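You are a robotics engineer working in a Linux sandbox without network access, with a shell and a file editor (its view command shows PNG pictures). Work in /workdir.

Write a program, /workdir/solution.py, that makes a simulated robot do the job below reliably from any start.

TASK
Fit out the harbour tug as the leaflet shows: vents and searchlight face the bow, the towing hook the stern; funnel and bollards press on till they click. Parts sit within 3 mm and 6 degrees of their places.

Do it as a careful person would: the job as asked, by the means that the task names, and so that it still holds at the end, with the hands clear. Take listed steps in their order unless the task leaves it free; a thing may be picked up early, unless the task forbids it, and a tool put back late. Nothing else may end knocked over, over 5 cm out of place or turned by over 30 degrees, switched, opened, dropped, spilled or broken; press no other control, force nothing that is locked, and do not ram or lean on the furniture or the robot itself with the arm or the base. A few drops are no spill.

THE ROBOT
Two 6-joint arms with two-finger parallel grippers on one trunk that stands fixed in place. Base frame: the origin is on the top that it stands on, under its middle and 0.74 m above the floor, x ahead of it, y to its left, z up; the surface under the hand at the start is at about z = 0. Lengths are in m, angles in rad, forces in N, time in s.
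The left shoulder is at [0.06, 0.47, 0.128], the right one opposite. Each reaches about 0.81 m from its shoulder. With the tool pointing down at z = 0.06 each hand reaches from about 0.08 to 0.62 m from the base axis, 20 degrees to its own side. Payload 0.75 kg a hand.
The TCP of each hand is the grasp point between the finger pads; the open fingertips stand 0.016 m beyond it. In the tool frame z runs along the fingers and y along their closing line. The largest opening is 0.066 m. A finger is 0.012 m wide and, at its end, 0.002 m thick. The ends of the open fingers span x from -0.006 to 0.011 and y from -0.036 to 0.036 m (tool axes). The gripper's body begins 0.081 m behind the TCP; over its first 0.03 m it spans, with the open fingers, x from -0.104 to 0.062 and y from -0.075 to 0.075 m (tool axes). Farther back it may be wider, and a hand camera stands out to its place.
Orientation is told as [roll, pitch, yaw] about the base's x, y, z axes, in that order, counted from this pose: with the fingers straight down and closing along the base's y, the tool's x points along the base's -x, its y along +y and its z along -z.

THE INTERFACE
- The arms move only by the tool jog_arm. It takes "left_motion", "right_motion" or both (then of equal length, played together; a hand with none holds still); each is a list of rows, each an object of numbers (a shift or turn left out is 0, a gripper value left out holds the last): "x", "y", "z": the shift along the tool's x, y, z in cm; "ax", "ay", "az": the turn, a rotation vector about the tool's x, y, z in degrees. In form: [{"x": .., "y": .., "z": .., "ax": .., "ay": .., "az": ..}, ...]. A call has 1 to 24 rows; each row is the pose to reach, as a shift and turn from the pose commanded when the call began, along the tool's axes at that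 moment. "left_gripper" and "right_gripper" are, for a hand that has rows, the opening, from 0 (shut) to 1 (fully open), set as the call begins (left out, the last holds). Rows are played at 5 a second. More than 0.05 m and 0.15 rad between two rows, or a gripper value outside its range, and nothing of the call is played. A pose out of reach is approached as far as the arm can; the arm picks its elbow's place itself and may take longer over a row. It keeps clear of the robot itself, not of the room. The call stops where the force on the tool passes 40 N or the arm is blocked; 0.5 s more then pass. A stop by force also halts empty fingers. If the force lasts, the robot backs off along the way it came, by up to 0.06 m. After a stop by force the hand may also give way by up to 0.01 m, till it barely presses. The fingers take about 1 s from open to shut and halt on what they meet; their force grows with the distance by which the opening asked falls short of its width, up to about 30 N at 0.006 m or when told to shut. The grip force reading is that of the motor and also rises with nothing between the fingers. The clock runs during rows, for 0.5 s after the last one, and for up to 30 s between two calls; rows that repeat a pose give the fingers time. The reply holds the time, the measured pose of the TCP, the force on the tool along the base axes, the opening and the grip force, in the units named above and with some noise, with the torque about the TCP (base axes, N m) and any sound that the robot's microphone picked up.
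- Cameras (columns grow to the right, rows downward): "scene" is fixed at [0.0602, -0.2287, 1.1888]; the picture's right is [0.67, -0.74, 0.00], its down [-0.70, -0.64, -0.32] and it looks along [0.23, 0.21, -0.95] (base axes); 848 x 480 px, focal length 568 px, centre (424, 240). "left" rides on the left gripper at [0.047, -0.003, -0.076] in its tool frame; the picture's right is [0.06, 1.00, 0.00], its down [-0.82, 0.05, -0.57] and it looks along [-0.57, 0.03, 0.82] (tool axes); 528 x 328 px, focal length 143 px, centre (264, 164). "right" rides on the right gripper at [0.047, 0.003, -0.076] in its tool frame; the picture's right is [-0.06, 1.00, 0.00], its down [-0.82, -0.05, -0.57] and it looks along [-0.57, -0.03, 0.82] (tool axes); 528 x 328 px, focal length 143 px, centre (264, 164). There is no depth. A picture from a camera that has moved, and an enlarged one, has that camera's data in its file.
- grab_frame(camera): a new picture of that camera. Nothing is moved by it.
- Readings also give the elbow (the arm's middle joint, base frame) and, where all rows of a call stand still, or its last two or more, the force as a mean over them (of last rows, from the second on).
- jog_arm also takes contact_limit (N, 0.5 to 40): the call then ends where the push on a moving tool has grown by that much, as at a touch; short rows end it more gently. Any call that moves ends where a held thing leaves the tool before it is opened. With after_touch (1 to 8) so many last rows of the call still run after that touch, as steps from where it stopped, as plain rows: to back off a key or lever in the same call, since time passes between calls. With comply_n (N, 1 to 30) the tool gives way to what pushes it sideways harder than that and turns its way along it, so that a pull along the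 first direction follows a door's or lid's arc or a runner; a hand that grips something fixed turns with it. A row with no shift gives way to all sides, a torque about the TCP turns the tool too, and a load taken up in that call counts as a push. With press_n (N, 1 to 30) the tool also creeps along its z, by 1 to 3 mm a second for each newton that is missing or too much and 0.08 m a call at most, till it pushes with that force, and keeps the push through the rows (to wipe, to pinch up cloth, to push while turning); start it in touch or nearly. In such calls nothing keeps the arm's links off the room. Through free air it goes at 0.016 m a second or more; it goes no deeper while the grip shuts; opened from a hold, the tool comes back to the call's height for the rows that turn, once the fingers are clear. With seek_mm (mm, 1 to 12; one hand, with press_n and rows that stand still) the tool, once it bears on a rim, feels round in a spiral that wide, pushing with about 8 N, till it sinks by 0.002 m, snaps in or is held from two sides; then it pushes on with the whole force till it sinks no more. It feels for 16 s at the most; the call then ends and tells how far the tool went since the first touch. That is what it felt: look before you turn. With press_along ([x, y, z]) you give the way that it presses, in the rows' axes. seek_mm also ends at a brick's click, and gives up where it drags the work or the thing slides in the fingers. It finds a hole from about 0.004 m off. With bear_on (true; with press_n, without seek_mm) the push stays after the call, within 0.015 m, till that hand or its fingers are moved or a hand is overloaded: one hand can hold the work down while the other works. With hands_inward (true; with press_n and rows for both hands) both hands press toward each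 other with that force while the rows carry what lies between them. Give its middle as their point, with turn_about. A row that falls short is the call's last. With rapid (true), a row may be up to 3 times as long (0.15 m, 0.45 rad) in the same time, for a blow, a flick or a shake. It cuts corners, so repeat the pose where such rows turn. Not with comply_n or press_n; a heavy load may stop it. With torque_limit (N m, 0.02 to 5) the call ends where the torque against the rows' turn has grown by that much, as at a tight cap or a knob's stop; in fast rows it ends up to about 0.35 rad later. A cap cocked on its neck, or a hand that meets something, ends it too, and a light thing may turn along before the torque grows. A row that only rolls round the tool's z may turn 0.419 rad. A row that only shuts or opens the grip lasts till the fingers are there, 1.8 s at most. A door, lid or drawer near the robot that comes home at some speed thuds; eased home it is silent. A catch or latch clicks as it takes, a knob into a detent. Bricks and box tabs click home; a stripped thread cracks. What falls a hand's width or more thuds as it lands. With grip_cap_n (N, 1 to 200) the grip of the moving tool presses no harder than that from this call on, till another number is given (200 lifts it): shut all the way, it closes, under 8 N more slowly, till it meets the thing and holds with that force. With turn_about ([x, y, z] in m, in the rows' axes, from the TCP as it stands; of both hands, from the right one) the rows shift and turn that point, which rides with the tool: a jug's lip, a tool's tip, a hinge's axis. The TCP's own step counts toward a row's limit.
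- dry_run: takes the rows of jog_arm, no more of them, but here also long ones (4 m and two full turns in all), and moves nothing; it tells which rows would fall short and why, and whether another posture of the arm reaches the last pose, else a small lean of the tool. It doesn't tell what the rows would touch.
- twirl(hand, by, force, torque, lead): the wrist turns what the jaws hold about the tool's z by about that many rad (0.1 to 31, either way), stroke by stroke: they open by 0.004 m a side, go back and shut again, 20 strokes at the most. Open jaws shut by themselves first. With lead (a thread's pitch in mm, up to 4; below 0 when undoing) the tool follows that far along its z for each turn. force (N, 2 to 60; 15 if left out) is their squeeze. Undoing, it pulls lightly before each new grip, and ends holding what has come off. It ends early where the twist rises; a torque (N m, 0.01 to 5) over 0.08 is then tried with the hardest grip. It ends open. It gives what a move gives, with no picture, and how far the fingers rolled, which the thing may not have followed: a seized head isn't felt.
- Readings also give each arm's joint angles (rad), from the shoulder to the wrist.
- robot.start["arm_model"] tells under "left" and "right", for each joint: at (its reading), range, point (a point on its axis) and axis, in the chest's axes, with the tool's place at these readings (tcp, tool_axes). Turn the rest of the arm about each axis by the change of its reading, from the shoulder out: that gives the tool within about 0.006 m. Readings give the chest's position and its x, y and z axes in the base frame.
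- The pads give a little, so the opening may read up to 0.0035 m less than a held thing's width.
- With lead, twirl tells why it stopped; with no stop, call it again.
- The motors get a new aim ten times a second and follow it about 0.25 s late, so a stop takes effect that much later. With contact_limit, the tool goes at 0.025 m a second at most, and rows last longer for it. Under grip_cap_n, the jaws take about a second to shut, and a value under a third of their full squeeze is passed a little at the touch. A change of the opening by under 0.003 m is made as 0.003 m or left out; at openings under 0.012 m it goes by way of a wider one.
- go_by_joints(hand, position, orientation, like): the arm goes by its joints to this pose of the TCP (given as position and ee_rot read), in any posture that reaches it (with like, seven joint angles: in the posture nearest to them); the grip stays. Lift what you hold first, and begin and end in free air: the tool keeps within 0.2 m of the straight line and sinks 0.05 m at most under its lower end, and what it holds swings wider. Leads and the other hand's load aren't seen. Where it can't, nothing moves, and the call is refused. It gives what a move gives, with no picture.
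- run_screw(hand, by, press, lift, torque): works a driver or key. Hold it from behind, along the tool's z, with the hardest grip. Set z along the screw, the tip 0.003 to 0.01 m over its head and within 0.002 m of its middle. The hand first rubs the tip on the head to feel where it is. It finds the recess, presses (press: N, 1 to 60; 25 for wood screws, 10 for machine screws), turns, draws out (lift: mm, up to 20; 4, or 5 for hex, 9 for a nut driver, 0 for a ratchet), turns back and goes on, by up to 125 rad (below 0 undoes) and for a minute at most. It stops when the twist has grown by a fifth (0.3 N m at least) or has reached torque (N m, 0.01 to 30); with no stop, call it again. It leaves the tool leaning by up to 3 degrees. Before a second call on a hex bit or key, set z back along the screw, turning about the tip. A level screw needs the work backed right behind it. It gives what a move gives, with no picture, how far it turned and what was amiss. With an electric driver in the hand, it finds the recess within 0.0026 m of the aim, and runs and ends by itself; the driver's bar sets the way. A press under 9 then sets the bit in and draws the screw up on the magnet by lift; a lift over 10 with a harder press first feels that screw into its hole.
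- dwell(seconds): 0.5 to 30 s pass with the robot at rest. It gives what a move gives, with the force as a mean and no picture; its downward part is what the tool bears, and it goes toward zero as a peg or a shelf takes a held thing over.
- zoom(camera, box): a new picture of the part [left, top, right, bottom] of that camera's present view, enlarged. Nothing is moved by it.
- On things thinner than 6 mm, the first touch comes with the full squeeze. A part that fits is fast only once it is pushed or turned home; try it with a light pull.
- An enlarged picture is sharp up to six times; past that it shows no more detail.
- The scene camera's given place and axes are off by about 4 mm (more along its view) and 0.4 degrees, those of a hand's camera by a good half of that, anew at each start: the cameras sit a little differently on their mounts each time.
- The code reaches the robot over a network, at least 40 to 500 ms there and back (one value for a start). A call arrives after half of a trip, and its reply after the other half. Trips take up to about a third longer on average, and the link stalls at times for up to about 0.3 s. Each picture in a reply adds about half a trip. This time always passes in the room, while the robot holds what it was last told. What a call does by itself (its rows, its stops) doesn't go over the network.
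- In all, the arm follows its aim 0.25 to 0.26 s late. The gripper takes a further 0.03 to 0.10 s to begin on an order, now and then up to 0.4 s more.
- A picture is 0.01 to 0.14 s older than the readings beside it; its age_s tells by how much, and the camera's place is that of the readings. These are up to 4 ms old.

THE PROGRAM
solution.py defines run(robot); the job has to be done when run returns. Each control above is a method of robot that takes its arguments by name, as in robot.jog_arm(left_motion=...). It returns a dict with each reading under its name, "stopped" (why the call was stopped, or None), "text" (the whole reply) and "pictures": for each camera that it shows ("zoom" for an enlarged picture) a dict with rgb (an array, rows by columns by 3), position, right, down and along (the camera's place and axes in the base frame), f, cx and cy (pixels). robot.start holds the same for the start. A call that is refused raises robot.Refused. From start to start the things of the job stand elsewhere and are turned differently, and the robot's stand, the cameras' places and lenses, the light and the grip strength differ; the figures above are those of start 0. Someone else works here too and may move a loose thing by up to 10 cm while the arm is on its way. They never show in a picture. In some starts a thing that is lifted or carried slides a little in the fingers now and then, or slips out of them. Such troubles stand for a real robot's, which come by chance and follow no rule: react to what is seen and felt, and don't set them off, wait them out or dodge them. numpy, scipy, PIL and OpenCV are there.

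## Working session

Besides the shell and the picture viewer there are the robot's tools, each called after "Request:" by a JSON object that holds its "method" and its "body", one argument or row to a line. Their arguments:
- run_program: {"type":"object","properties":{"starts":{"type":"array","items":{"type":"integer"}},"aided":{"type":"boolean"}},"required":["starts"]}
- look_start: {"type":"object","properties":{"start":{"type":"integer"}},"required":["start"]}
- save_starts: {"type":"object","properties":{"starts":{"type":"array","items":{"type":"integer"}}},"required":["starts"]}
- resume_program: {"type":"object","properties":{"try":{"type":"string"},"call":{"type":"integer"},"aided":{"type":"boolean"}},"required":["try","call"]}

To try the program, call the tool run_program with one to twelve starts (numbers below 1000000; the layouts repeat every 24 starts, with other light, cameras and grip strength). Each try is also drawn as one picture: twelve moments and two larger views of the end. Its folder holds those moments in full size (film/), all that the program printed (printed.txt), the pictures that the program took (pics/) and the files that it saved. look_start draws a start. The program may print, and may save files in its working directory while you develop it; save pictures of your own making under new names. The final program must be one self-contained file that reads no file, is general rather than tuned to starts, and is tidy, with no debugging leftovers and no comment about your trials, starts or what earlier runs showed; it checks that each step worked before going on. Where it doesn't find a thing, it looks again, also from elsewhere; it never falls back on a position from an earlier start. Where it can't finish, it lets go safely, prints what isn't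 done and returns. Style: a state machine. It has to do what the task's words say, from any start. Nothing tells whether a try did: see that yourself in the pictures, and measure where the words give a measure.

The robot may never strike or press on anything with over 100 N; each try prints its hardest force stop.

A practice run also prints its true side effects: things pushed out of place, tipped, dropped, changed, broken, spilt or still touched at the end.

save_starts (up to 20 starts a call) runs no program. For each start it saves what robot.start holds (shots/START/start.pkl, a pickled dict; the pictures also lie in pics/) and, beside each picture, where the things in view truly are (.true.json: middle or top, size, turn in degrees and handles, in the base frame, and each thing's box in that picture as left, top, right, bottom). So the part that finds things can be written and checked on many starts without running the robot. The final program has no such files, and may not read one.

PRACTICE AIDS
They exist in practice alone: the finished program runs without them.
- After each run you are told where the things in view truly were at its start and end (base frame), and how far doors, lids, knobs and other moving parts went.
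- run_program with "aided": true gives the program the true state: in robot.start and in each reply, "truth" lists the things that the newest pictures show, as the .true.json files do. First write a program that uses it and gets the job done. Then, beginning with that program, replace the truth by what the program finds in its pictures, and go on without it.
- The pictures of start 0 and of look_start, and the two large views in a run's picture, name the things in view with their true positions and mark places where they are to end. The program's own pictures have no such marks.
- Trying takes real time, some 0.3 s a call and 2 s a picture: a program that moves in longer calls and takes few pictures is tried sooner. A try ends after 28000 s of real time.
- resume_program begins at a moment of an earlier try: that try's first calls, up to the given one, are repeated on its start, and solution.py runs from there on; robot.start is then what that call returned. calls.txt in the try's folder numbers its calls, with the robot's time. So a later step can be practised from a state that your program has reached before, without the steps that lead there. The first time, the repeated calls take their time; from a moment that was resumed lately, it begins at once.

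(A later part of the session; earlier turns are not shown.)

```bash
cd /workdir; cat dev/log.py | head -120; cat dev/rE.py; cat dev/lg.sh; ls runs | wc -l; ls runs | cut -c1-3 | sort | uniq -c | tr '\n' ' '
```

```text
# ---- development logging
import pickle,os,time,traceback
exec(open('/workdir/dev/ck.py').read())
np.set_printoptions(precision=1,suppress=True,linewidth=200)
LOGF=open('log.txt','w'); T0=time.time(); G={}; MOVES=[]; EVENTS=[]
def log(*a): print(f"{G['rig'].reading['time'] if 'rig' in G else 0:6.1f}",*a,file=LOGF,flush=True)
def event(*a): EVENTS.append(f"{G['rig'].reading['time']:.0f}s "+' '.join(map(str,a))); log('EVENT',*a)
def tw(A,B): return to_twist(inverse(A)@B)*np.r_[[1e3]*3,[1/DEG]*3]
def btw(A,B): return np.r_[(B[:3,3]-A[:3,3])*1e3,Rotation.from_matrix(B[:3,:3]@A[:3,:3].T).as_rotvec()/DEG]
def wrapf(name,after,holder=None):
    f=getattr(holder,name) if holder else globals()[name]
    def g(*a,**k):
        r=f(*a,**k); after(r,*a,**k); return r
    setattr(holder,name,g) if holder else globals().__setitem__(name,g)
def _shot(r,s,rig,camera,picture):
    G['n']=n=s.n=G.get('n',0)+1; site=G['site']; job=G['job']
    os.makedirs('d',exist_ok=True); d=dict(picture); d['rgb']=cv2.imencode('.jpg',picture['rgb'],[cv2.IMWRITE_JPEG_QUALITY,97])[1]
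    d.update(cam=camera,est=s.pose(),tool=s.tool() if s.arm else None,opening=s.opening if s.arm else None,hull=site.hull() if site.hull_start is not None else None,leaflet=site.leaflet,
      arms=[(a.side,p) for a,p in s.postures.items()],doubt0=s.reach(np.eye(4))@rig.errors.cov@s.reach(np.eye(4)).T,state=G.get('state'),slot=site.slots.index(job.slot) if job.slot else None,seat=job.seat,
      things=[(t.kind.name,t.pose,t.cov,site.slots.index(t.slot) if t.slot else None,t.grip if t.holder else None,t is job.thing) for t in site.things])
    pickle.dump(d,open(f"d/{n:03d}_{G.get('state')}.pkl",'wb'))
wrapf('__init__',_shot,Shot)
def _call(r,s,control,**k):
    G['calls']=G.get('calls',0)+1
    if r.get('stopped'): log('   STOP',control,r['stopped'])
    for l in r.get('text','').split('\n'):
        if l.startswith('heard') or l and not l.startswith(('time','left','right','chest','stop')) and control not in('zoom','grab_frame'):
            log('   TEXT',l)
            if 'thud' in l: event('thud in',G.get('state'),G['job'].thing.kind.name if G['job'].thing else '')
wrapf('call',_call,Rig)
_follow=Arm.follow
def follow(s,path,pace=.04,push=None,*a,**k):
    q0,a0=s.told_joints(),s.motors.solve(s.aim)[0]; r=_follow(s,path,pace,push,*a,**k); P=np.atleast_2d(path)
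    MOVES.append(dict(side=s.side,t=s.rig.reading['time'],q0=q0,a0=a0,path=P-s.rig.errors.of_joints(s,P),q=s.told_joints(),aim=s.motors.solve(s.aim)[0],push=push,pace=pace,stopped=r,state=G.get('state'),load=bool(s.load),force=s.rig.reading[s.side+'_force']))
    if G.get('state') in VERBOSE: log('      move',btw(s.chain.pose(P[-1]),s.pose()),f"push {-push[2]:.0f}" if push is not None else '',s.rig.reading[s.side+'_force'] if push is not None else '')
    return r
Arm.follow=follow; VERBOSE=('pick','insert','set_down','press','shove')
def fs(f): return 'None' if f is None else f'sup{f.support:.2f} n{f.count} tint{f.tinted:.2f} sh{f.shown:.2f} s{f.score:.0f}'
def _confirm(f,s,kind,T,cov):
    if G.get('voting'): return
    if G.get('state') in ('verify','align','press') or G.get('state')=='approach' and T is G['job'].thing.pose: log(f'   #{s.shot.n} confirm',kind.name,fs(f),btw(T,f.pose))
wrapf('confirm',_confirm,Search)
_vote=Search.vote
def vote(s,thing,T,cov):
    G['voting']=1; _vote(s,thing,T,cov); G['voting']=0
    if thing.votes.argmax(): event(f'   #{s.shot.n} FACING',thing.kind.name,(thing.votes-thing.votes[0]).round())
Search.vote=vote
_sg=study_grip
def study_grip(site,arm):
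    g=arm.load.grip; f=_sg(site,arm); log(f"   #{G['n']} grip",fs(f),tw(PAD,arm.load.grip@inverse(g)@PAD),'w',round(arm.opening()*1e3,1))
    if f is None: event('grip not seen',arm.load.kind.name,G['n'])
    return f
_lh=Site.learn_from_hull
def lh(s,shot):
    A=inverse(shot.pose())@s.hull(); r=_lh(s,shot)
    if r is None: log(f'   #{shot.n} hull not fitted')
    elif shot.arm:
        p=frame(shot.tool()[:3,3]); log(f'   #{shot.n} hull surprise',btw(p,r@inverse(shot.pose()@A)@p),'rest',btw(p,r@inverse(s.hull())@p))
    return r
Site.learn_from_hull=lh
wrapf('grasp',lambda r,access,thing,width:(log if r else event)('   grasp',r,thing.kind.name,f'w {access.arm.opening()*1e3:.1f} of {width*1e3:.1f}'))
wrapf('bear_down',lambda r,arm,target,force,*a,**k:log(f'   bear {force} left {r*1e3:.1f}',*(['at',btw(G['job'].seat,arm.pose()@arm.load.grip)] if arm.load else [])))
wrapf('add',lambda r,s,t:log(f"   #{G['n']} found",t.kind.name,(t.middle()*1e3).round(),f'up{t.pose[2,2]:.1f} sh{t.shown:.2f}',t.sure),Site)
wrapf('try_seat',lambda r,site,arm,slot,seat,hunch,force:log('   TRY',arm.load.kind.name,r,G['job'].pecks,btw(seat,arm.pose()@arm.load.grip),f'rise {rise_over(seat,arm.pose()@arm.load.grip,arm.load.model)*1e3:.1f} lean {np.arccos(min(-arm.pose()[2,2],1))/DEG:.0f}'))
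wrapf('press_home',lambda r,arm,slot,most:(log if slot.clicked else event)('   click',slot.clicked,slot.kind.name,f'F {arm.pushes_down():.0f}'))
wrapf('hear',lambda r,s,snapped:(log if snapped else event)('   HEAR',snapped,G.get('state')),Job)
wrapf('study_ground',lambda r,site,arm,slot:log('   ground',btw(site.place_of(slot),r)))
wrapf('study_seated',lambda r,site,shot,thing,seat:(log if r.seated else event)(f'   #{shot.n} seated',r.seated,thing.kind.name,fs(r),btw(seat,r.pose),'v',(thing.votes-thing.votes[0]).round()[1:]))
def acc(m,a): return f"{np.arccos(min(-a.tool[2,2],1))/DEG:.0f}d o{(a.opening-m.width)*1000:.0f} c{a.cost:.1f}{' side' if len(a.loaded)>1 else ''}" if a else '-'
def step(job,state):
    G['state']=state.__name__; m=job.move
    if state.__name__ in CHECK: save_ck(job,state.__name__,f"ck/{G.get('calls',0):04d}_{state.__name__}.pkl")
    log(state.__name__,f"@{G.get('calls',0)}",*([job.thing.kind.name,m.arm.side,f"w{m.width*1e3:.0f} [{acc(m,m.take)} sk{gap(m.take.tool@m.take.grip,m.thing.pose)[1]/DEG:.0f}|{acc(m,m.leave)}]",'seat' if m.target and m.target.seated else 'stage',(job.thing.middle()*1e3).round()] if state.__name__=='approach' else []))
    if state.__name__ in ('look_about','give_up','shove','mend','feel','find_dropped'): event(state.__name__,job.thing.kind.name if job.thing else '')
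    return state()
def finish(job):
    pickle.dump(MOVES,open('moves.pkl','wb')); open('events.txt','w').write('\n'.join(EVENTS)+'\n'); print('fitted',sum(bool(s.thing) for s in job.site.slots),'time',job.rig.reading['time'],'real',round(time.time()-T0),'cpu',round(time.process_time()))
def begin(robot):
    if robot.start['time']>0.5:
        job,G['first'],G['calls']=load_ck(robot,open('/workdir/dev/resume.txt').read().strip())
    else:
        job=Job(robot); G['first']='wake'; os.makedirs('ck',exist_ok=True); pickle.dump(dict(robot.start),open('ck/start.pkl','wb'))
    G.update(job=job,rig=job.rig,site=job.site); return job
CHECK=('choose','align','survey','recover','look_about','verify','search_deck')
_tp=take_up_play
def take_up_play(arm,home):
    a=btw(home,arm.pose()@arm.load.grip); _tp(arm,home); log('   PLAY',arm.load.kind.name,a[:3],btw(home,arm.pose()@arm.load.grip)[:3])
Job.g=Job.hear
def run(robot):
    job=begin(robot); state=getattr(job,G['first']); n=0
    try:
        while state and n<700 and not os.path.exists('/workdir/dev/STOP'):
            n+=1
            try: state=step(job,state)
            except Trouble as t: event('TROUBLE',G['state'],job.thing.kind.name if job.thing else '',t); state=job.recover
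    except Exception: log(traceback.format_exc()); print(traceback.format_exc()[-300:])
    finish(job)
#!/bin/bash
# lg.sh RUN_startK from to : compact log between two times
awk -v a=$2 -v b=$3 '$1+0>=a && $1+0<=b' runs/$1/log.txt | grep -v -E "${4:-      move| found |hull surprise| inspect @|(carry|align|insert|verify|choose|pick) @}" | cut -c1-${W:-150}
277
      1 002       1 003       1 004       1 005       1 006       1 007       2 008       1 009       4 010       1 011       4 012       1 013       3 014       1 015       3 016       1 017       1 018       1 019       1 020       9 021       3 022       2 023      12 024      12 025      12 026      12 027      12 028      12 029      12 030      12 031       1 032       1 033      12 034      12 035       6 036      12 037       1 038       1 039       1 040      12 041       1 042       1 043       1 044       1 045      12 046       2 047       6 048       6 049      12 050      12 051      12 052      12 053 
```

```bash
cd /workdir; cat src/j_plan.py
```

```text
# ---------------------------------------------------------------- choosing grasps

LEAST_ROOM = -1.5 * MM
SPARE_OPENINGS = np.array([14, 9, 5.5]) * MM
PAD, TIPS = frame([PAD_MIDDLE * MM, 0, 12 * MM]), np.array([PAD_MIDDLE, 0, FINGERTIP]) * MM
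# Where room is short the hand may stand askew to a part, which then turns in line with the pads as they close.
SKEW_ANGLES = np.array([(roll, twist) for roll in (0, 8, -8, 16, -16, 24, -24) for twist in (0, 14, -14, 28, -28)]) * DEG
SKEWS = PAD @ frames(np.zeros(3), spin(0, SKEW_ANGLES[:, 0]) @ spin(2, SKEW_ANGLES[:, 1])) @ inverse(PAD)
SKEW_COSTS = np.abs(SKEW_ANGLES) @ [9.0, 4.0] + np.maximum(np.abs(SKEW_ANGLES) - 20 * DEG, 0) @ [12.0, 12.0]
STAGING_COST, EASY_COST, HARD_COST, HOPELESS_COST = 3.0, 3.0, 8.5, 30.0
SHOVE_LEANS, SHOVE_CENTIMETRES = (0, 0.25, *np.arange(0.45, 1.0, 0.08)), (2, 3, 4, 7, 10)


def strain(arm, tools):
    """How awkward tool poses are for an arm; infinite where it can't take them."""
    higher = tools.copy()
    higher[..., 2, 3] += 0.035
    slack = np.minimum(arm.chain.solve(tools)[1], arm.chain.solve(higher)[1])
    lean = np.arccos(np.clip(-tools[..., 2, 2], -1, 1))
    lowest = (tools[..., 2, :3] @ HAND_CORNERS.T).min(-1) + tools[..., 2, 3]
    reach = np.linalg.norm(tools[..., :2, 3] - arm.chain.base[:2, 3], axis=-1)
    cost = 0.6 * lean + 2 * lean ** 2 + 8 * np.maximum(0.25 - slack, 0) + 10 * np.maximum(reach - 0.56, 0)
    for failed in arm.shunned:
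        near = np.linalg.norm(tools[..., :3, 3] - failed[:3, 3], axis=-1) < 0.025
        cost = cost + 2.5 * near * np.exp(8 * ((tools[..., :3, :3] * failed[:3, :3]).sum((-1, -2)) - 3))
    return np.where((slack > 0.02) & (lean < 95 * DEG) & (lowest > 0.008), cost, np.inf)


def tightness(room):
    return (np.maximum(6 * MM - room, 0) / (3 * MM)) ** 2


def girth(model, T):
    """The opening at which the finger blades just clear a part that has the pose T in the tool frame."""
    x, y, z = apply(T, model.points).T / MM
    back = FINGERTIP - z
    between = (back > -1) & (back < 35) & (np.abs(x - PAD_MIDDLE + 0.08 * back) < 6 + 0.28 * back)
    return 2 * (np.abs(y) - 0.1 * np.maximum(back, 0))[between].max(initial=0) * MM


class Access:
    """How a hand gets at a part: the tool's pose, the opening, and shifts that lead away empty and loaded."""

    def __init__(self, arm, tool, grip, opening, empty, loaded, cost):
        self.arm, self.tool, self.grip, self.opening = arm, tool, grip, opening
        self.empty, self.loaded, self.cost = empty, loaded, cost


class Stance:
    """A pose in which a part is to be taken or left; it is seated if it fits into something there."""

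    def __init__(self, room, kind, pose, seated=False, askew=False):
        self.room, self.kind, self.pose, self.seated, self.known = room, kind, pose, seated, {}
        self.skews, self.weight = len(SKEWS) if askew else 1, 1.5 if seated else 1.0

    def own_room(self, tools, opening, pose=None):
        """The least room between the hand and the part itself at each of the tool's poses."""
        model, tools = self.kind.model, inverse(self.pose if pose is None else pose) @ tools
        room = model.cover.distance(carried(tools, hand_at(opening)), 0.02).reshape(len(tools), -1) - 0.5 * HAND_ROOM
        if self.kind.slender:
            fingers = Cover([(solid, np.eye(4)) for solid in finger_solids(opening) + HAND_BODY])
            room = np.c_[room, fingers.distance(carried(np.linalg.inv(tools), model.points), 0.02).reshape(len(tools), -1)]
        return room.min(1)

    def reachable(self, arm, tool, shifts):
        tools = frames(tool[:3, 3] + shifts, tool[:3, :3])
        postures, slack = arm.chain.solve(tools)
        return tools, np.where(slack > 0, self.room.for_links(arm, postures), -1)

    def leads_out(self, arm, tool, opening, load=None):
        """Whether the arm can rise into free air from a tool pose."""
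        q = arm.chain.solve(tool)[0]
        return any(True for _ in Router(self.room, arm, [q], opening, load, 0.006).ways_up(q, 0.25))

    def way_empty(self, arm, tool, opening):
        """The least room on the way that frees the open hand, and its shift."""
        best = (LEAST_ROOM, None)
        for way in (-tool[:3, 2], UP, unit(UP - tool[:3, 2]))[:3 if tool[2, 2] > -0.99 else 1]:
            for length in (0.045, 0.03, 0.07, 0.1, 0.13):
                tools, links = self.reachable(arm, tool, np.outer(np.linspace(0, length, 9)[1:], way))
                own = self.own_room(tools, opening)
                room = min(links.min(), self.room.for_hand(tools, opening).min(), own.min() + 3 * MM)
                if room <= best[0] and length < 0.04:
                    break
                if room > best[0] and own[-1] > 0.009 and self.leads_out(arm, tools[-1], opening):
                    best = (room, length * way)
                    break
            if best[0] > 5 * MM:
                break
        return best

    def way_loaded(self, arm, tool, grip, width):
        """The shifts that lift the part clear, sideways first if it lies under or hard by something."""
        sideways = [[reach * rot_z(turn)[:, 0] + 3 * MM * UP] for reach in (0.012, 0.025, 0.045)
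                    for turn in np.arange(8) * np.pi / 4]
        held = tool @ grip
        start = self.room.for_load(held[None], self.kind.model, floor=False)[0]
        for first in [[]] + sideways * (not self.seated):
            corners = [0 * UP] + first + [sum(first) + (self.kind.entry * self.seated + 0.025) * UP]
            shifts = np.concatenate([np.linspace(a, b, 5)[1:] for a, b in zip(corners, corners[1:])])
            rooms = self.room.for_load(frames(held[:3, 3] + shifts, held[:3, :3]), self.kind.model, floor=False)
            if not self.seated and (rooms < np.minimum(start - 0.5 * MM + 0.1 * np.linalg.norm(shifts, axis=1), 3 * MM)).any():
                continue
            tools, links = self.reachable(arm, tool, shifts)
            if min(links.min(), self.room.for_hand(tools, width).min()) > LEAST_ROOM and self.leads_out(
                    arm, tools[-1], width, (self.kind.model, grip)):
                return corners[1:]
        return None

    def blindness(self, arm, tool):
        """The cost of other things hiding the part's foot from the hand's camera, just before the part goes in."""
        points, lift = self.kind.model.points, (self.kind.entry + 0.02) * UP
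        foot = apply(self.pose, points[points[:, 2] < 5 * MM][::4]) + lift
        return END_ON * self.room.cover.hides(foot, apply(tool, arm.lens()[:3, 3]) + lift).mean()

    def access(self, arm, tool, grip, width):
        """The best way for a hand to get at the part from a tool pose, to hold it with a grip, or None."""
        least = max(girth(self.kind.model, inverse(tool) @ self.pose), width)
        if not arm.load and (least > FULL_OPENING - 4 * MM or self.own_room(np.eye(4)[None], width + 3.2 * MM, grip)[0] < 0):
            return None
        if self.seated and self.room.for_hand(tool[None], width)[0] < 0:
            return None
        spares = np.r_[22 * MM, SPARE_OPENINGS] if self.kind.slender and not self.seated else SPARE_OPENINGS
        openings, best, loaded = np.unique(np.clip(least + spares, 0.013, FULL_OPENING))[::-1], None, None
        blind = self.blindness(arm, tool) if self.seated else 0.0
        for opening in openings:
            cost = (openings[0] - opening) / (0.57 * spares[0]) + blind
            shanks_shut = np.where(HAND_ROOM > 0, width, opening)
            room = min(self.room.for_hand(tool[None], spread_by)[0] for spread_by in (opening, shanks_shut))
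            if room < LEAST_ROOM or best and best.cost <= cost + tightness(room):
                continue
            on_the_way, empty = self.way_empty(arm, tool, opening)
            loaded = loaded or empty is not None and self.way_loaded(arm, tool, grip, width)
            if loaded is None:
                return None
            cost += tightness(min(room, on_the_way)) + 1.5 * (len(loaded or ()) > 1)
            if empty is not None and (not best or cost < best.cost):
                best = Access(arm, tool, grip, opening, empty, loaded, cost)
        return best

    def best_access(self, arm, tools, grips, width, extras=0.0, bounds=None):
        """The best access from any of some tool poses, which have extra costs and are known to cost their bounds."""
        costs, best = strain(arm, tools) + extras, None
        bounds = costs if bounds is None else bounds
        for k in np.argsort(bounds)[:min(np.isfinite(bounds).sum(), 10)]:
            if best and best.cost <= bounds[k] + 0.3:
                break
            access = self.access(arm, tools[k], grips[k], width)
            if access:
                access.cost += costs[k]
                best = access if not best or access.cost < best.cost else best
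        return best

    def access_with(self, arm, grip, width):
        """The best access for a part that is held already."""
        tools = self.pose @ self.kind.equals @ inverse(grip)
        return self.best_access(arm, tools, [grip] * len(tools), width)

    def bounds(self, arm):
        """The least that each grasp can cost at each skew, by a rough check."""
        if arm not in self.known:
            tools = self.pose @ self.kind.grasps[:, None] @ SKEWS[:self.skews]
            costs = strain(arm, tools) + SKEW_COSTS[:self.skews]
            costs[self.seated & (self.kind.costs >= MAKESHIFT)] = np.inf
            costs[self.kind.leeways[:, None] < np.linalg.norm(SKEW_ANGLES[:self.skews], axis=1)] = np.inf
            near = np.isfinite(costs)
            openings = np.broadcast_to(self.kind.widths[:, None], near.shape)[near] + SPARE_OPENINGS[-1]
            rooms = self.room.roughly_for_hand(tools[near], np.minimum(openings, FULL_OPENING))
            costs[near] += np.where(rooms > LEAST_ROOM, tightness(rooms), np.inf)
            self.known[arm] = costs
        return self.known[arm]

    def family_bounds(self, arm):
        """For each grasp that heads a family, the least that any grasp in it can cost."""
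        bounds = np.full(len(self.kind.grasps), np.inf)
        np.minimum.at(bounds, self.kind.families, self.weight * self.bounds(arm).min(1))
        return bounds

    def family_access(self, arm, family):
        if (arm, family) not in self.known:
            members = self.kind.families == family
            grasps = self.kind.grasps[members]
            self.known[arm, family] = self.best_access(
                arm, (self.pose @ grasps[:, None] @ SKEWS[:self.skews]).reshape(-1, 4, 4),
                np.repeat(np.linalg.inv(grasps), self.skews, 0), self.kind.widths[family],
                np.tile(SKEW_COSTS[:self.skews], len(grasps)), self.bounds(arm)[members].ravel())
        return self.known[arm, family]


class Move:
    """One pick and place with a grasp of a certain family."""

    def __init__(self, thing, target, family, take, leave):
        self.thing, self.target, self.take, self.leave = thing, target, take, leave
        self.arm, self.width = take.arm, thing.kind.widths[family]
        self.worst_leave = leave.cost + 2 * EASY_COST / target.weight
        self.cost = thing.kind.costs[family] + take.cost + target.weight * leave.cost


def by_cost(arms, stances, most):
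    """Arms and families of grasps, in the order of the least that they can cost at all of some stances."""
    bounds = np.array([sum(stance.family_bounds(arm) for stance in stances) + stances[0].kind.costs for arm in arms])
    for index in np.argsort(bounds, axis=None)[:min(most, np.isfinite(bounds).sum())]:
        yield bounds.flat[index], arms[index // bounds.shape[1]], index % bounds.shape[1]


def best_move(arms, thing, source, target, limit=np.inf):
    """The cheapest move between two stances that costs less than the limit, or None."""
    best = None
    for bound, arm, family in by_cost(arms, (source, target), 80):
        if bound >= (best.cost - 0.3 if best else limit):
            break
        take = source.family_access(arm, family)
        leave = take and target.family_access(arm, family)
        move = leave and Move(thing, target, family, take, leave)
        if move and move.cost < (best.cost if best else limit):
            best = move
    return best


def workable(arms, stance, count):
    """Some arms and families of grasps that can get at a stance, with their costs, the cheapest first."""
    found = []
    for bound, arm, family in by_cost(arms, [stance], 120):
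        if len(found) >= count and bound > min(entry[0] for entry in found) - 0.3:
            break
        access = stance.family_access(arm, family)
        if access:
            found.append((access.cost + stance.kind.costs[family], arm, family))
    return sorted(found, key=lambda entry: entry[0])[:count]


def least_cost(arms, stance):
    return min((cost for cost, _, _ in workable(arms, stance, 1)), default=np.inf)


def source_of(arms, room, thing):
    """A part's stance where it is, with skewed grasps if no plain one is easy."""
    plain = Stance(room, thing.kind, thing.pose)
    return plain if least_cost(arms, plain) < EASY_COST else Stance(room, thing.kind, thing.pose, askew=True)


def free_places(site, thing, keep_clear):
    """Some places spread over the open table where a part could be left, and what speaks against each."""
    places = np.stack(np.meshgrid(np.arange(0.03, 0.53, 0.02), np.arange(-0.42, 0.43, 0.02), [0.0]), -1).reshape(-1, 3)
    hull, cover = site.hull()[:3, 3], Cover(site.solids([thing]) + list(keep_clear))
    places = places[(places[:, 0] < hull[0] + 0.05) | (np.abs(places[:, 1] - hull[1]) > 0.25)]
    radius = np.linalg.norm(thing.model.size[:2]) / 2
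    spare = np.min([cover.distance(places + z * UP, radius + 0.08) for z in (0.012, 0.04, 0.07)], 0) - radius
    costs = np.where(spare > 0.012, 25 * (0.08 - spare) + np.linalg.norm(places - thing.middle(), axis=1), np.inf)
    reach = np.linalg.norm([places - arm.chain.base[:3, 3] for arm in site.rig.arms.values()], axis=2).min(0)
    costs += 30 * np.maximum(reach - 0.47, 0)
    found = []
    while len(found) < 10 and np.isfinite(costs.min()):
        found.append((costs.min(), places[costs.argmin()]))
        costs[np.linalg.norm(places - found[-1][1], axis=1) < 0.09] = np.inf
    return found


def stages(site, thing, rest, stances, keep_clear):
    """Poses of a part in one rest on the open table, each with the least that moves to some stances can cost."""
    kind, places = thing.kind, free_places(site, thing, keep_clear)
    turns = spin(2, np.arange(12) * np.pi / 6 / (kind.turns if abs(rest[2, 2]) > 0.99 else 1))
    poses = np.array([frame(place, turn) @ rest for _, place in places for turn in turns]).reshape(-1, 4, 4)
    tools = rest @ kind.grasps
    clear = (tools[:, 2, 2] < 0.1) & (Room([]).roughly_for_hand(tools, kind.widths + SPARE_OPENINGS[-1]) > LEAST_ROOM)
    least = np.full((len(stances), len(poses)), np.inf)
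    for arm in site.rig.arms.values():
        bounds = np.array([stance.family_bounds(arm) + kind.costs for stance in stances])[:, kind.families]
        useful = clear & np.isfinite(bounds).any(0)
        strains = strain(arm, poses[:, None] @ kind.grasps[useful])
        least = np.minimum(least, (bounds[:, None, useful] + strains).min(2, initial=np.inf))
    costs = least.sum(0) + np.repeat([cost for cost, _ in places], len(turns))
    return [(cost, pose) for cost, pose in zip(costs, poses) if cost < np.inf]


def move_by_stages(site, thing, source, target, limit=np.inf, keep_clear=()):
    """The first of two moves that take a part to its target by way of the table, and their cost together."""
    kind, arms, best = thing.kind, list(site.rig.arms.values()), None
    rests = [rest for rest in kind.rests if rest[2, 2] > (-0.2 if thing.fallen() or kind.clicks else 0.9)]
    found = [entry for rest in rests for entry in stages(site, thing, rest, (source, target), keep_clear)]
    tried = []
    for bound, pose in sorted(found, key=lambda entry: entry[0]):
        if len(tried) > (5 if best else 15) or bound > limit + 0.5:
            break
        if sum(gap(pose, other)[0] < 0.03 for other in tried) < 3:
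            tried.append(pose)
            second = best_move(arms, thing, Stance(target.room, kind, pose), target, limit)
            first = second and best_move(arms, thing, source, Stance(source.room, kind, pose), limit - second.cost)
            if first:
                best, limit = first, first.cost + second.cost
    return best, limit


def move_aside(site, thing, source, keep_clear=()):
    """A move that takes a part to a free place, as upright as it can be turned."""
    for rest in sorted(thing.kind.rests, key=lambda rest: -rest[2, 2]):
        for _, pose in sorted(stages(site, thing, rest, [source], keep_clear), key=lambda entry: entry[0])[:24:4]:
            move = best_move(list(site.rig.arms.values()), thing, source, Stance(source.room, thing.kind, pose))
            if move:
                return move
    return None


def stand_up(site, thing):
    """A move that stands a part upright on the open table, or turns it so that the next one can; or None."""
    source = source_of(list(site.rig.arms.values()), Room(site.solids([thing])), thing)
    move, upright = move_aside(site, thing, source), max(thing.kind.rests, key=lambda rest: rest[2, 2])
    if not move or move.target.pose[2, 2] > 0.9:
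        return move
    targets = (Stance(source.room, thing.kind, frame(place) @ upright) for _, place in free_places(site, thing, ())[:4])
    return min((move_by_stages(site, thing, source, target) for target in targets), key=lambda found: found[1])[0]


def plan(site, kind):
    """The next move that brings a part of a kind toward a slot, what it costs to get there, and the slot."""
    arms, best = list(site.rig.arms.values()), (None, np.inf, None)
    sources = {thing: source_of(arms, Room(site.solids([thing])), thing) for thing in site.loose(kind)}
    room = Room(site.solids(list(sources)))
    targets = {slot: Stance(room, kind, site.place_of(slot), True) for slot in site.slots_for(kind)}
    pairs = [(thing, slot, (sources[thing], targets[slot])) for thing in sources for slot in targets]
    pairs.sort(key=lambda pair: min((bound for bound, _, _ in by_cost(arms, pair[2], 1)), default=np.inf))
    for thing, slot, (source, target) in pairs:
        move = best_move(arms, thing, source, target, best[1] - 0.3)
        best = (move, move.cost, slot) if move else best
    for thing, slot, (source, target) in pairs:
        staging = STAGING_COST * (1 + thing.moves)
        if best[1] < staging + 4 * kind.clicks or best[0] and not best[0].target.seated:
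            break
        move, cost = move_by_stages(site, thing, source, target, best[1] - staging)
        best = (move, cost + staging, slot) if move else best
    return best


def fetch(site, thing, keep_clear=()):
    """A move that takes a part to where it will be easy to fit from."""
    slot = site.slots_for(thing.kind)[-1]
    source = source_of(list(site.rig.arms.values()), Room(site.solids([thing])), thing)
    target = Stance(Room(site.solids([thing], slot)), thing.kind, site.place_of(slot), True)
    return move_by_stages(site, thing, source, target, np.inf, keep_clear)[0] or move_aside(site, thing, source, keep_clear)


def evict(site, thing, take, least_room, limit):
    """A move, with a grasp cheaper than a limit, for a loose part that stands too near the hand's way to another; or None."""
    others = [other for other in site.loose() if other is not thing]
    tools = frames(take.tool[:3, 3] + np.linspace(0 * UP, take.empty, 6), take.tool[:3, :3])
    rooms = [Room(other.model.placed(other.pose)).for_hand(tools, take.opening, floor=False).min() for other in others]
    swept_out = [(solid, tool) for tool in tools[::5] for solid in HAND_BODY + finger_solids(take.opening)]
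    for k in np.argsort(rooms):
        move = rooms[k] < least_room and fetch(site, others[k], swept_out)
        if move and move.take.cost < limit:
            return move
    return None


def make_room(site, thing):
    """A move that takes away a loose part which keeps the hand from another, if that helps much."""
    arms = list(site.rig.arms.values())
    alone = source_of(arms, Room(site.solids(site.loose())), thing)
    now = least_cost(arms, source_of(arms, Room(site.solids([thing])), thing))
    for cost, arm, family in workable(arms, alone, 4):
        move = cost < now - STAGING_COST and evict(site, thing, alone.family_access(arm, family), 5 * MM, now)
        if move:
            return move
    return None


def forestall(site, thing):
    """A move that is needed now because the parts fitted meanwhile would keep the hand from a part, or None."""
    arms, slot = list(site.rig.arms.values()), site.slots_for(thing.kind)[-1]
    gone = [other for other in site.loose() if site.slots_for(other.kind)[-1].step < slot.step] + [thing]
    later = least_cost(arms, source_of(arms, Room(site.solids(gone, slot)), thing))
    if later < EASY_COST + 1:
        return None
    now = least_cost(arms, source_of(arms, Room(site.solids([thing])), thing))
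    alone = least_cost(arms, source_of(arms, Room(site.solids(site.loose())), thing))
    move = alone < later - STAGING_COST and (make_room(site, thing) or now < later - 1 and fetch(site, thing))
    return move or later > HARD_COST and (fetch(site, thing) or shove_aside(site, thing)) or None


def place_for_load(site, arm, width):
    """A stance on the open table, and its access, in which the part can be left that an arm holds; or None."""
    thing, room = arm.load, Room(site.solids())
    places, hanging = free_places(site, thing, ()), frame(axes=DOWNWARD) @ thing.grip
    lowest = min(apply(hanging, thing.model.points)[:, 2].min(), -(FINGERTIP + 2) * MM)
    for rest in sorted(thing.kind.rests, key=lambda rest: -rest[2, 2]) + [shifted(hanging, -lowest * UP)]:
        poses = np.array([frame(place, turn) @ rest for _, place in places for turn in spin(2, np.arange(12) * np.pi / 6)])
        strains = strain(arm, poses[:, None] @ thing.kind.equals @ inverse(thing.grip)).min(1)
        costs = strains + np.repeat([cost for cost, _ in places], 12)
        for k in np.argsort(costs)[:min(8, (strains < 2 * EASY_COST).sum())]:
            stance = Stance(room, thing.kind, poses[k])
            access = stance.access_with(arm, thing.grip, width)
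            if access:
                return stance, access
    return None


def way_back(site, move):
    """A stance, and its access, in which a held part goes back to where it was taken from."""
    take, grip = move.take, move.thing.grip
    return (Stance(Room(site.solids()), move.thing.kind, take.tool @ grip),
            Access(take.arm, take.tool, grip, take.opening, take.empty, take.loaded, take.cost))


def pointing(tips, leans):
    """Tool poses that bring the shut fingertips to a point, in many turns at each of some leans."""
    twists = spin(2, np.arange(12) * np.pi / 6)
    axes = np.concatenate([rot_z(turn) @ rot_y(lean) @ rot_z(-turn) @ twists @ DOWNWARD for lean in leans
                           for turn in np.linspace(0, 2 * np.pi, max(int(90 * lean ** 2), 12) if lean else 1, endpoint=False)])
    return frames(tips - axes @ TIPS, axes)


def rough_cost(room, arm, tools, opening=0.0):
    """Roughly what it costs to hold the empty hand at each of some tool poses."""
    costs = strain(arm, tools)
    near = np.isfinite(costs)
    rooms = room.roughly_for_hand(tools[near], np.full(near.sum(), opening))
    costs[near] += np.where(rooms > LEAST_ROOM, tightness(rooms), np.inf)
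    return costs


def way_to_press(site, thing):
    """The best access for shut fingers to the top of a part that stands in its seat, or None."""
    top = apply(thing.pose, thing.kind.crown)
    tools, stance, found = pointing(top, (0, 0.12, 0.25)), Stance(Room(site.solids([thing])), thing.kind, thing.pose), []
    for arm in site.rig.arms.values():
        costs = rough_cost(stance.room, arm, tools) + np.linalg.norm(top - arm.chain.base[:3, 3]) * 4
        for k in np.argsort(costs)[:min(6, np.isfinite(costs).sum())]:
            room, empty = stance.way_empty(arm, shifted(tools[k], 6 * MM * UP), 0.0)
            if empty is not None:
                found.append(Access(arm, tools[k], None, 0.0, empty, None, costs[k] + tightness(room)))
    return min(found, key=lambda access: access.cost, default=None)


class Shove:
    """A slide of a part along the table by shut fingers, which go through some poses from where their access ends."""

    def __init__(self, thing, take, tools):
        self.thing, self.take, self.arm, self.tools = thing, take, take.arm, tools


def slides_along(site, thing, room, way):
    """The slides one way for which a part has room, each with what it costs a hand to come down on where it ends."""
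    least = min(room.for_load(thing.pose[None], thing.model, floor=False)[0] - MM, 3 * MM)
    slides = np.outer(np.arange(1, 11) * 0.01, way)
    free = room.for_load(frames(thing.pose[:3, 3] + slides, thing.pose[:3, :3]), thing.model, floor=False) > least
    longest = np.cumprod(free & on_table(thing.middle() + 1.5 * slides)).sum()
    for slide in (slides[length - 1] for length in SHOVE_CENTIMETRES if length <= longest):
        tools = pointing((thing.middle() + slide) * [1, 1, 0] + 0.008 * UP, (0, 0.3, 0.6))
        costs = np.min([rough_cost(room, arm, tools, 0.05) for arm in site.rig.arms.values()], 0)
        if costs.min() < np.inf:
            yield slide, -1.5 * np.log(np.exp(-costs / EASY_COST).mean())


def prospect(site, thing, slide):
    """What a grasp should cost, loose parts aside, after a slide on which the part may stray to either side."""
    arms, room = list(site.rig.arms.values()), Room(site.solids(site.loose()))
    stray = np.cross(UP, 0.2 * slide + 4 * MM * unit(slide))
    outcomes = [Thing(thing.kind, shifted(thing.pose, slide + side * stray), thing.cov) for side in (-1, 0, 1)]
    return np.mean([min(least_cost(arms, source_of(arms, room, outcome)), HOPELESS_COST) for outcome in outcomes])


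def behind(stance, arm, way):
    """The cheapest tool poses, and their costs, from which shut fingertips can shove a part one way."""
    points = apply(stance.pose, stance.kind.model.points)
    low = points[points[:, 2] < 0.028] * [1, 1, 0]
    rear = low.mean(0) + ((low - low.mean(0)) @ way).min() * way + 6 * MM * UP
    tools = np.concatenate([pointing(rear - space * way, SHOVE_LEANS) for space in (8 * MM, 14 * MM)])
    costs = rough_cost(stance.room, arm, tools) - 1.5 * tools[:, :3, 2] @ way
    some = np.argsort(costs)[:min(200, np.isfinite(costs).sum())]
    some = some[stance.own_room(tools[some], 0.0) > 2 * MM] if len(some) else some
    return tools[some], costs[some]


def swung(tools, slide, share):
    """Tool poses after their fingertips have made a slide, a share of it by a turn about the wrist."""
    axes = Rotation.from_rotvec(share * np.cross(tools[:, :3, 2], slide) / HAND).as_matrix() @ tools[:, :3, :3]
    return frames(tools[:, :3, 3] + slide + (tools[:, :3, :3] - axes) @ TIPS, axes)


def shove_aside(site, thing):
    """A shove that takes a part to where it should be easier to get hold of, or None."""
    room, found = Room(site.solids([thing])), []
    stance = Stance(room, thing.kind, thing.pose)
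    for way, arm in itertools.product(spin(2, np.arange(24) * np.pi / 12)[:, :, 0], site.rig.arms.values()):
        tools, costs = behind(stance, arm, way)
        for (slide, cost), share in itertools.product(slides_along(site, thing, room, way) if len(tools) else (), (0, 0.6, 1.2)):
            paths = np.stack([swung(tools, part, share) for part in np.linspace(0, slide + 8 * MM * way, 5)], 1)
            totals = cost + costs + rough_cost(room, arm, paths[:, 1:]).max(1) + share
            found += [(totals[k], arm, paths[k], slide) for k in np.argsort(totals)[:9:4] if totals[k] < np.inf]
    found = sorted(found, key=lambda entry: entry[0])[:80]
    prospects = {slide: prospect(site, thing, np.array(slide)) for slide in {tuple(entry[3]) for entry in found}}
    for cost, arm, path, slide in sorted(found, key=lambda entry: entry[0] + prospects[tuple(entry[3])]):
        if room.for_hand(path, 0.0).min() > LEAST_ROOM:
            back = shifted(path[-1], -4 * MM * unit(slide))
            first = stance.way_empty(arm, path[0], 0.0)[1]
            last = Stance(room, thing.kind, shifted(thing.pose, slide + 4 * MM * unit(slide))).way_empty(arm, back, 0.0)[1]
            if first is not None and last is not None:
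                return Shove(thing, Access(arm, path[0], None, 0.0, first, None, cost), [path[-1], back, shifted(back, last)])
    return None
```

```bash
cd /workdir; for f in runs/0{30,31,34,35,37,41,46,50,51,52}_*/events.txt; do grep -H -B3 " mend " $f | grep -E "seated False|mend" | sed 's#runs/##; s#/events.txt##' | cut -c1-170; done | tail -120
```

```text
030_start1007-1218s    #357 seated False searchlight sup0.54 n258 tint0.76 sh0.99 s69 [-0.   0.7 -0.8 -0.2  0.1  2.1] v [-213.   43. -243.]
030_start1007-1226s    #360 seated False searchlight sup0.60 n224 tint0.61 sh0.98 s62 [ 0.   0.7 -0.1  0.1 -0.1  1. ] v [-246.   87. -272.]
030_start1007:1226s mend searchlight
031_start1022-1135s    #218 seated False funnel sup0.14 n359 tint0.05 sh1.00 s-128 [ 1.5  2.6 -2.5 -6.8  3.4 -0.9] v []
031_start1022-1140s    #221 seated False funnel sup0.11 n421 tint0.09 sh1.00 s-151 [ 2.3  1.   4.5  3.2  1.3 -0.6] v []
031_start1022:1140s mend funnel
034_start1052-866s    #238 seated False cowl vent sup0.53 n276 tint0.52 sh0.84 s40 [-0.3  7.6 -0.5 -6.7 -0.   3.8] v [-82. -91. -70.]
034_start1052-876s    #241 seated False cowl vent sup0.13 n229 tint0.22 sh0.99 s-40 [ 0.1  0.6 -0.2  0.  -0.3 -3.1] v [ -79.  -79. -104.]
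034_start1052:876s mend cowl vent
035_start2018-279s    #102 seated False radio receiver sup0.85 n248 tint0.76 sh1.00 s121 [-0.3 -2.3  0.6 -5.9  0.  -0.4] v [-264.]
035_start2018-283s    #104 seated False radio receiver sup0.80 n314 tint0.58 sh1.00 s117 [-0.3 -3.6  1.5 -8.1  0.1 -0.6] v [-331.]
035_start2018-287s    #106 seated False radio receiver sup0.87 n238 tint0.60 sh1.00 s112 [-0.2 -3.4  1.8 -8.3 -1.6  0.4] v [-402.]
035_start2018:287s mend radio receiver
035_start2018-305s    #109 seated False radio receiver sup0.89 n225 tint0.92 sh1.00 s132 [ 0.4 -4.9  1.7 -8.3  0.3 -0.1] v [-477.]
035_start2018-308s    #111 seated False radio receiver sup0.79 n313 tint0.58 sh1.00 s116 [ 0.1 -4.7  1.3 -7.9  0.1 -0.9] v [-559.]
035_start2018-311s    #113 seated False radio receiver sup0.87 n200 tint0.76 sh1.00 s108 [ 0.6 -4.2  1.  -6.6 -0.5  0.1] v [-617.]
035_start2018:311s mend radio receiver
035_start2019-247s    #90 seated False radio receiver sup0.84 n278 tint0.94 sh1.00 s148 [-3.  -0.3  0.7  0.4 11.1  1.5] v [-267.]
035_start2019-259s    #92 seated False radio receiver sup0.81 n269 tint0.64 sh1.00 s111 [-2.7 -0.4  1.5  0.5  9.2  1.1] v [-356.]
035_start2019-262s    #94 seated False radio receiver sup0.77 n192 tint0.71 sh1.00 s90 [-1.8  0.6  1.   2.4  7.8  0.3] v [-409.]
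035_start2019:262s mend radio receiver
035_start2019-282s    #97 seated False radio receiver sup0.83 n260 tint0.92 sh1.00 s146 [-2.2  0.1  1.5 -0.1 10.1  1.1] v [-500.]
035_start2019-285s    #99 seated False radio receiver sup0.78 n251 tint0.81 sh1.00 s126 [-1.1  0.3  1.9  0.8 10.7  1.4] v [-576.]
035_start2019-288s    #101 seated False radio receiver sup0.80 n222 tint0.69 sh1.00 s110 [-2.2  0.5  2.6  2.3 10.5  1.4] v [-643.]
035_start2019:288s mend radio receiver
035_start2022-1044s    #294 seated False mast sup0.70 n174 tint0.71 sh1.00 s139 [ 0.1 -0.2 -0.1  0.   0.2 -6.9] v [-341.]
035_start2022-1046s    #296 seated False mast sup0.66 n193 tint0.42 sh1.00 s120 [ 0.5 -0.5 -0.4  0.1  0.4 -4.4] v [-419.]
035_start2022-1048s    #298 seated False mast sup0.76 n242 tint0.66 sh1.00 s216 [-0.1 -0.5  0.1  0.2  0.2 -7.1] v [-444.]
035_start2022:1048s mend mast
051_start3006-1025s    #256 seated False mast sup0.74 n166 tint0.82 sh1.00 s158 [-0.4 -0.1 -0.1  0.1 -0.   7.2] v [-362.]
051_start3006-1030s    #260 seated False mast sup0.71 n265 tint0.64 sh1.00 s216 [-0.7 -0.6 -0.1 -0.   0.1  5.3] v [-446.]
051_start3006-1033s    #262 seated False mast sup0.63 n201 tint0.82 sh1.00 s198 [-0.8 -0.9 -0.3  0.1 -0.1  6.5] v [-533.]
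051_start3006:1033s mend mastgrep: runs/037_*/events.txt: No such file or directory
grep: runs/041_*/events.txt: No such file or directory
grep: runs/046_*/events.txt: No such file or directory
```

```bash
cd /workdir; W=200 dev/lg.sh 051_start3006 1030 1110 | head -60; sed -n 1,219p src/d_things.py | grep -n -A12 "def engine_casing"; cat dev/w6.py; sed -n 660,700p runs/053_start2065/calls.txt | tr '\n' ';'
```

```text
1032.7    ground [ 0.2  0.1  0.   0.  -0.   0. ]
1032.7 EVENT    #262 seated False mast sup0.63 n201 tint0.82 sh1.00 s198 [-0.8 -0.9 -0.3  0.1 -0.1  6.5] v [-533.]
1032.7 mend @785
1032.7 EVENT mend mast
1032.7 plan_move @785
1032.7 approach @785 mast right w7 [0d o22 c0.0 sk0|0d o14 c0.0] seat [ 319. -111.  144.]
1040.7    #263 confirm mast sup0.65 n129 tint0.58 sh1.00 s123 [ 0.7  0.1 -0.2 -0.  -0.1  0.2]
1048.0    grasp True mast w 5.4 of 6.5
1050.0    #264 grip sup0.70 n175 tint0.34 sh0.96 s123 [-0.3  0.  -0.7  0.5  0.8 -0.3] w 5.4
1050.0    ground [-0.1  0.1  0.   0.   0.  -0. ]
1053.7    bear 2.5 left 3.9 at [ 0.9  1.   6.4  0.3 -0.3 -0.1]
1054.7    TRY mast False 1 [ 1.4  1.9 14.3  0.3 -0.3 -0.1] rise 14.4 lean 1
1054.7    #266 grip sup0.71 n172 tint0.29 sh0.95 s118 [ 0.1  0.  -0.2 -0.6 -0.4 -0.6] w 5.4
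1057.0    bear 2.5 left 5.1 at [-1.6  1.3  7.6  0.6 -0.  -0.2]
1058.0    TRY mast False 2 [-1.2  1.  11.7  0.5 -0.  -0.3] rise 11.7 lean 1
1058.0    #267 grip sup0.69 n167 tint0.30 sh1.00 s114 [-0.  -0.1 -0.1 -0.1 -0.6 -0.6] w 5.4
1061.0    bear 2.5 left -2.7 at [-0.2 -0.7 -0.3 -0.4  0.3  0.1]
1062.2    bear 9.0 left -0.5 at [-0.6 -1.3 -0.5 -0.6  0.4  0.1]
1062.2    #268 grip sup0.74 n158 tint0.25 sh0.96 s112 [ 0.1  0.  -0.1  0.5  0.4 -0.2] w 5.4
1062.2    TRY mast True 3 [-0.1 -0.6 -0.4 -0.1  0.1  0.3] rise -0.4 lean 0
1066.7    ground [ 0.   0.2  0.1  0.  -0.   0. ]
1066.7    #270 seated True mast sup0.72 n176 tint0.68 sh1.00 s137 [ 0.1 -0.3 -0.   0.1  0.   0.2] v [-609.]
1066.7 review @816
1076.1    ground [-0.1 -0.  -0.1  0.   0.  -0. ]
1076.1    #272 seated True bollard sup0.79 n163 tint0.31 sh0.95 s43 [-0.2  0.3 -0.   0.   0.  -0.2] v []
1076.1 review @821
1077.6    ground [-0.1 -0.4  0.  -0.1 -0.  -0. ]
1077.6    #274 seated True bollard sup0.80 n165 tint0.24 sh0.97 s40 [-0.  -0.8  0.3 -0.1  0.1 -0.2] v []
1077.6 review @824
1081.4    ground [ 0.1 -0.2  0.  -0.1 -0.  -0.1]
1081.4    #276 seated True bollard sup0.66 n162 tint0.33 sh0.97 s32 [-0.3  0.4 -0.4  0.1 -0.1  0.2] v []
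1081.4 review @827
1085.0    ground [-0.1 -0.1  0.1 -0.1 -0.   0.1]
1085.0    #278 seated True bollard sup0.78 n162 tint0.38 sh0.94 s46 [-0.4  0.8 -0.7  0.1 -0.1  0.1] v []
1085.0 review @830
1085.0    ground [-0.3  0.4 -0.4  0.1  0.1  0.1]
1085.0    #280 seated True anchor winch sup0.67 n319 tint0.47 sh0.95 s97 [ 0.  -0.2 -0.6  0.4 -0.3 -0. ] v [-679.]
1085.0 review @832
1096.7    ground [-0.3 -0.  -0.1 -0.   0.  -0. ]
1096.7    #282 seated True lifeboat sup0.87 n289 tint0.92 sh1.00 s218 [-1.3 -0.3 -0.3 -0.  -0.1  0.2] v [-1185.]
1096.7 review @837
1106.0    ground [ 0.2 -0.5 -0.  -0.  -0.   0.1]
1106.0    #284 seated True towing post sup0.57 n182 tint0.28 sh1.00 s27 [ 0.4  1.1  0.3 -0.1 -0.2 -0.2] v [-82. -79. -84.]
1106.0 review @842
1106.0    ground [ 0.8 -0.2 -0.5 -0.1 -0.2  0.1]
1106.0    #287 seated True cowl vent sup0.73 n136 tint0.25 sh0.98 s40 [ 0.1 -0.2 -0.2 -0.   0.1  0.5] v [-245. -235. -264.]
1106.0 review @845
1106.0    ground [ 0.7 -0.3 -0.6 -0.1 -0.2  0.1]
1106.0    #290 seated True cowl vent sup0.68 n136 tint0.20 sh0.97 s29 [-0.1 -0.  -0.3  0.   0.1 -0. ] v [-242. -269. -219.]
1106.0 review @848
1109.6    ground [ 1.1 -0.   0.4  0.1 -0.  -0.1]
1109.6    #293 seated True funnel sup0.89 n362 tint0.43 sh0.99 s227 [ 0.1 -0.2 -0.4 -0.  -0.1  0.8] v []
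1109.6 review @852
97:def engine_casing(length=92, width=58, height=36, rounding=1.2, funnel=20, vent=-24, vent_side=18, port=25, pitch=23):
98-    return Model([block(length, width, 0, height, "ochre", rounding), pin(14, height, 10, funnel)]
99-                 + [stud(6, 6, height, 8, vent, side * vent_side) for side in (1, -1)],
100-                 portholes(width, np.arange(-1.5, 2) * pitch, port, 7.2))
101-
102-
103-def deckhouse(length=92, width=58, height=42, rounding=1.3, tenon=16, tenon_length=24, tenon_width=28, buoy=-28,
104-              outside=18.7, inside=9.7, port=29.7, pitch=30.6):
105-    return Model([block(length, width, 0, height, "white", rounding),
106-                  stud(tenon_length, tenon_width, height, 8, tenon, colour="wood"),
107-                  turned([(height, outside), (height + 3, outside)], None, buoy)],
108-                 portholes(width, np.arange(-1, 2) * pitch, port, 7.8) + [drawn_lines(oval(height + 3, inside, x=buoy), UP)])
109-
from off import *
def marg(site): 
    L=[t for t in site.loose() if t.kind.name=='bollard' and t.middle()[0]>0.425 and t.middle()[1]>-0.2]
    return L[0] if L else None
def descr(m):
    if m is None: return None
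    if isinstance(m,Shove): return ('shove',m.arm.side,((apply(m.tools[0],TIPS)-apply(m.take.tool,TIPS))/MM).round(),round(m.take.cost,1))
    return (m.thing.kind.name,m.arm.side,round(m.width/MM),round(m.take.cost,1))
if __name__=='__main__':
  for f in ('048_start3109/ck/0263_choose','048_start3085/ck/0245_choose','047_start2053/ck/0239_choose','048_start3037/ck/0208_choose','048_start3037/ck/0289_choose','048_start3061/ck/0299_choose'):
    job=load_ck(None,f'/workdir/runs/{f}.pkl')[0]; site=job.site; t=marg(site)
    print(f,[k.name for k in site.missing()],(site.hull()[:3,3]/MM).round(1))
    if not t: continue
    t.raise_to_table()
    print('  ',(t.middle()/MM).round(1),t.pose[:3,2].round(2),t.sure,t.vetted,[(e/MM).round() for e in t.eyes])
    room=Room(site.solids([t])); stance=Stance(room,t.kind,t.pose)
    for k,way in enumerate(spin(2, np.arange(24) * np.pi / 12)[:, :, 0]):
        sl=[(round(np.linalg.norm(s)/MM),round(float(c),1)) for s,c in slides_along(site,t,room,way)]
        b=[(arm.side[0],round(float(behind(stance,arm,way)[1].min(initial=99)),1)) for arm in job.arms]
        if sl: print('    ',k*15,sl,b)
    t0=time.time(); print('  ',descr(shove_aside(site,t)),time.time()-t0)
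660 1216.0 s jog_arm;661 1216.5 s zoom;662 1220.5 s jog_arm;663 1221.0 s zoom;664 1221.8 s zoom;665 1223.2 s jog_arm;666 1224.7 s jog_arm;667 1226.1 s jog_arm;668 1229.9 s jog_arm;669 1231.2 s jog_arm;670 1232.8 s jog_arm;671 1237.4 s jog_arm;672 1241.2 s jog_arm;673 1241.7 s zoom;674 1242.4 s zoom;675 1246.8 s jog_arm;676 1250.9 s jog_arm;677 1251.4 s zoom;678 1253.1 s jog_arm;679 1254.4 s jog_arm;680 1255.6 s jog_arm;681 1259.2 s jog_arm;682 1261.0 s jog_arm;683 1262.4 s jog_arm;684 1267.5 s jog_arm;685 1268.6 s jog_arm;686 1269.1 s zoom;687 1269.8 s zoom;688 1270.7 s zoom;689 1272.5 s jog_arm;690 1273.9 s jog_arm;691 1275.1 s jog_arm;692 1276.6 s jog_arm;693 1278.0 s jog_arm;694 1278.5 s zoom;695 1280.0 s jog_arm;696 1281.3 s jog_arm;697 1282.5 s jog_arm;698 1284.1 s jog_arm;699 1285.6 s jog_arm;700 1286.0 s zoom;
```

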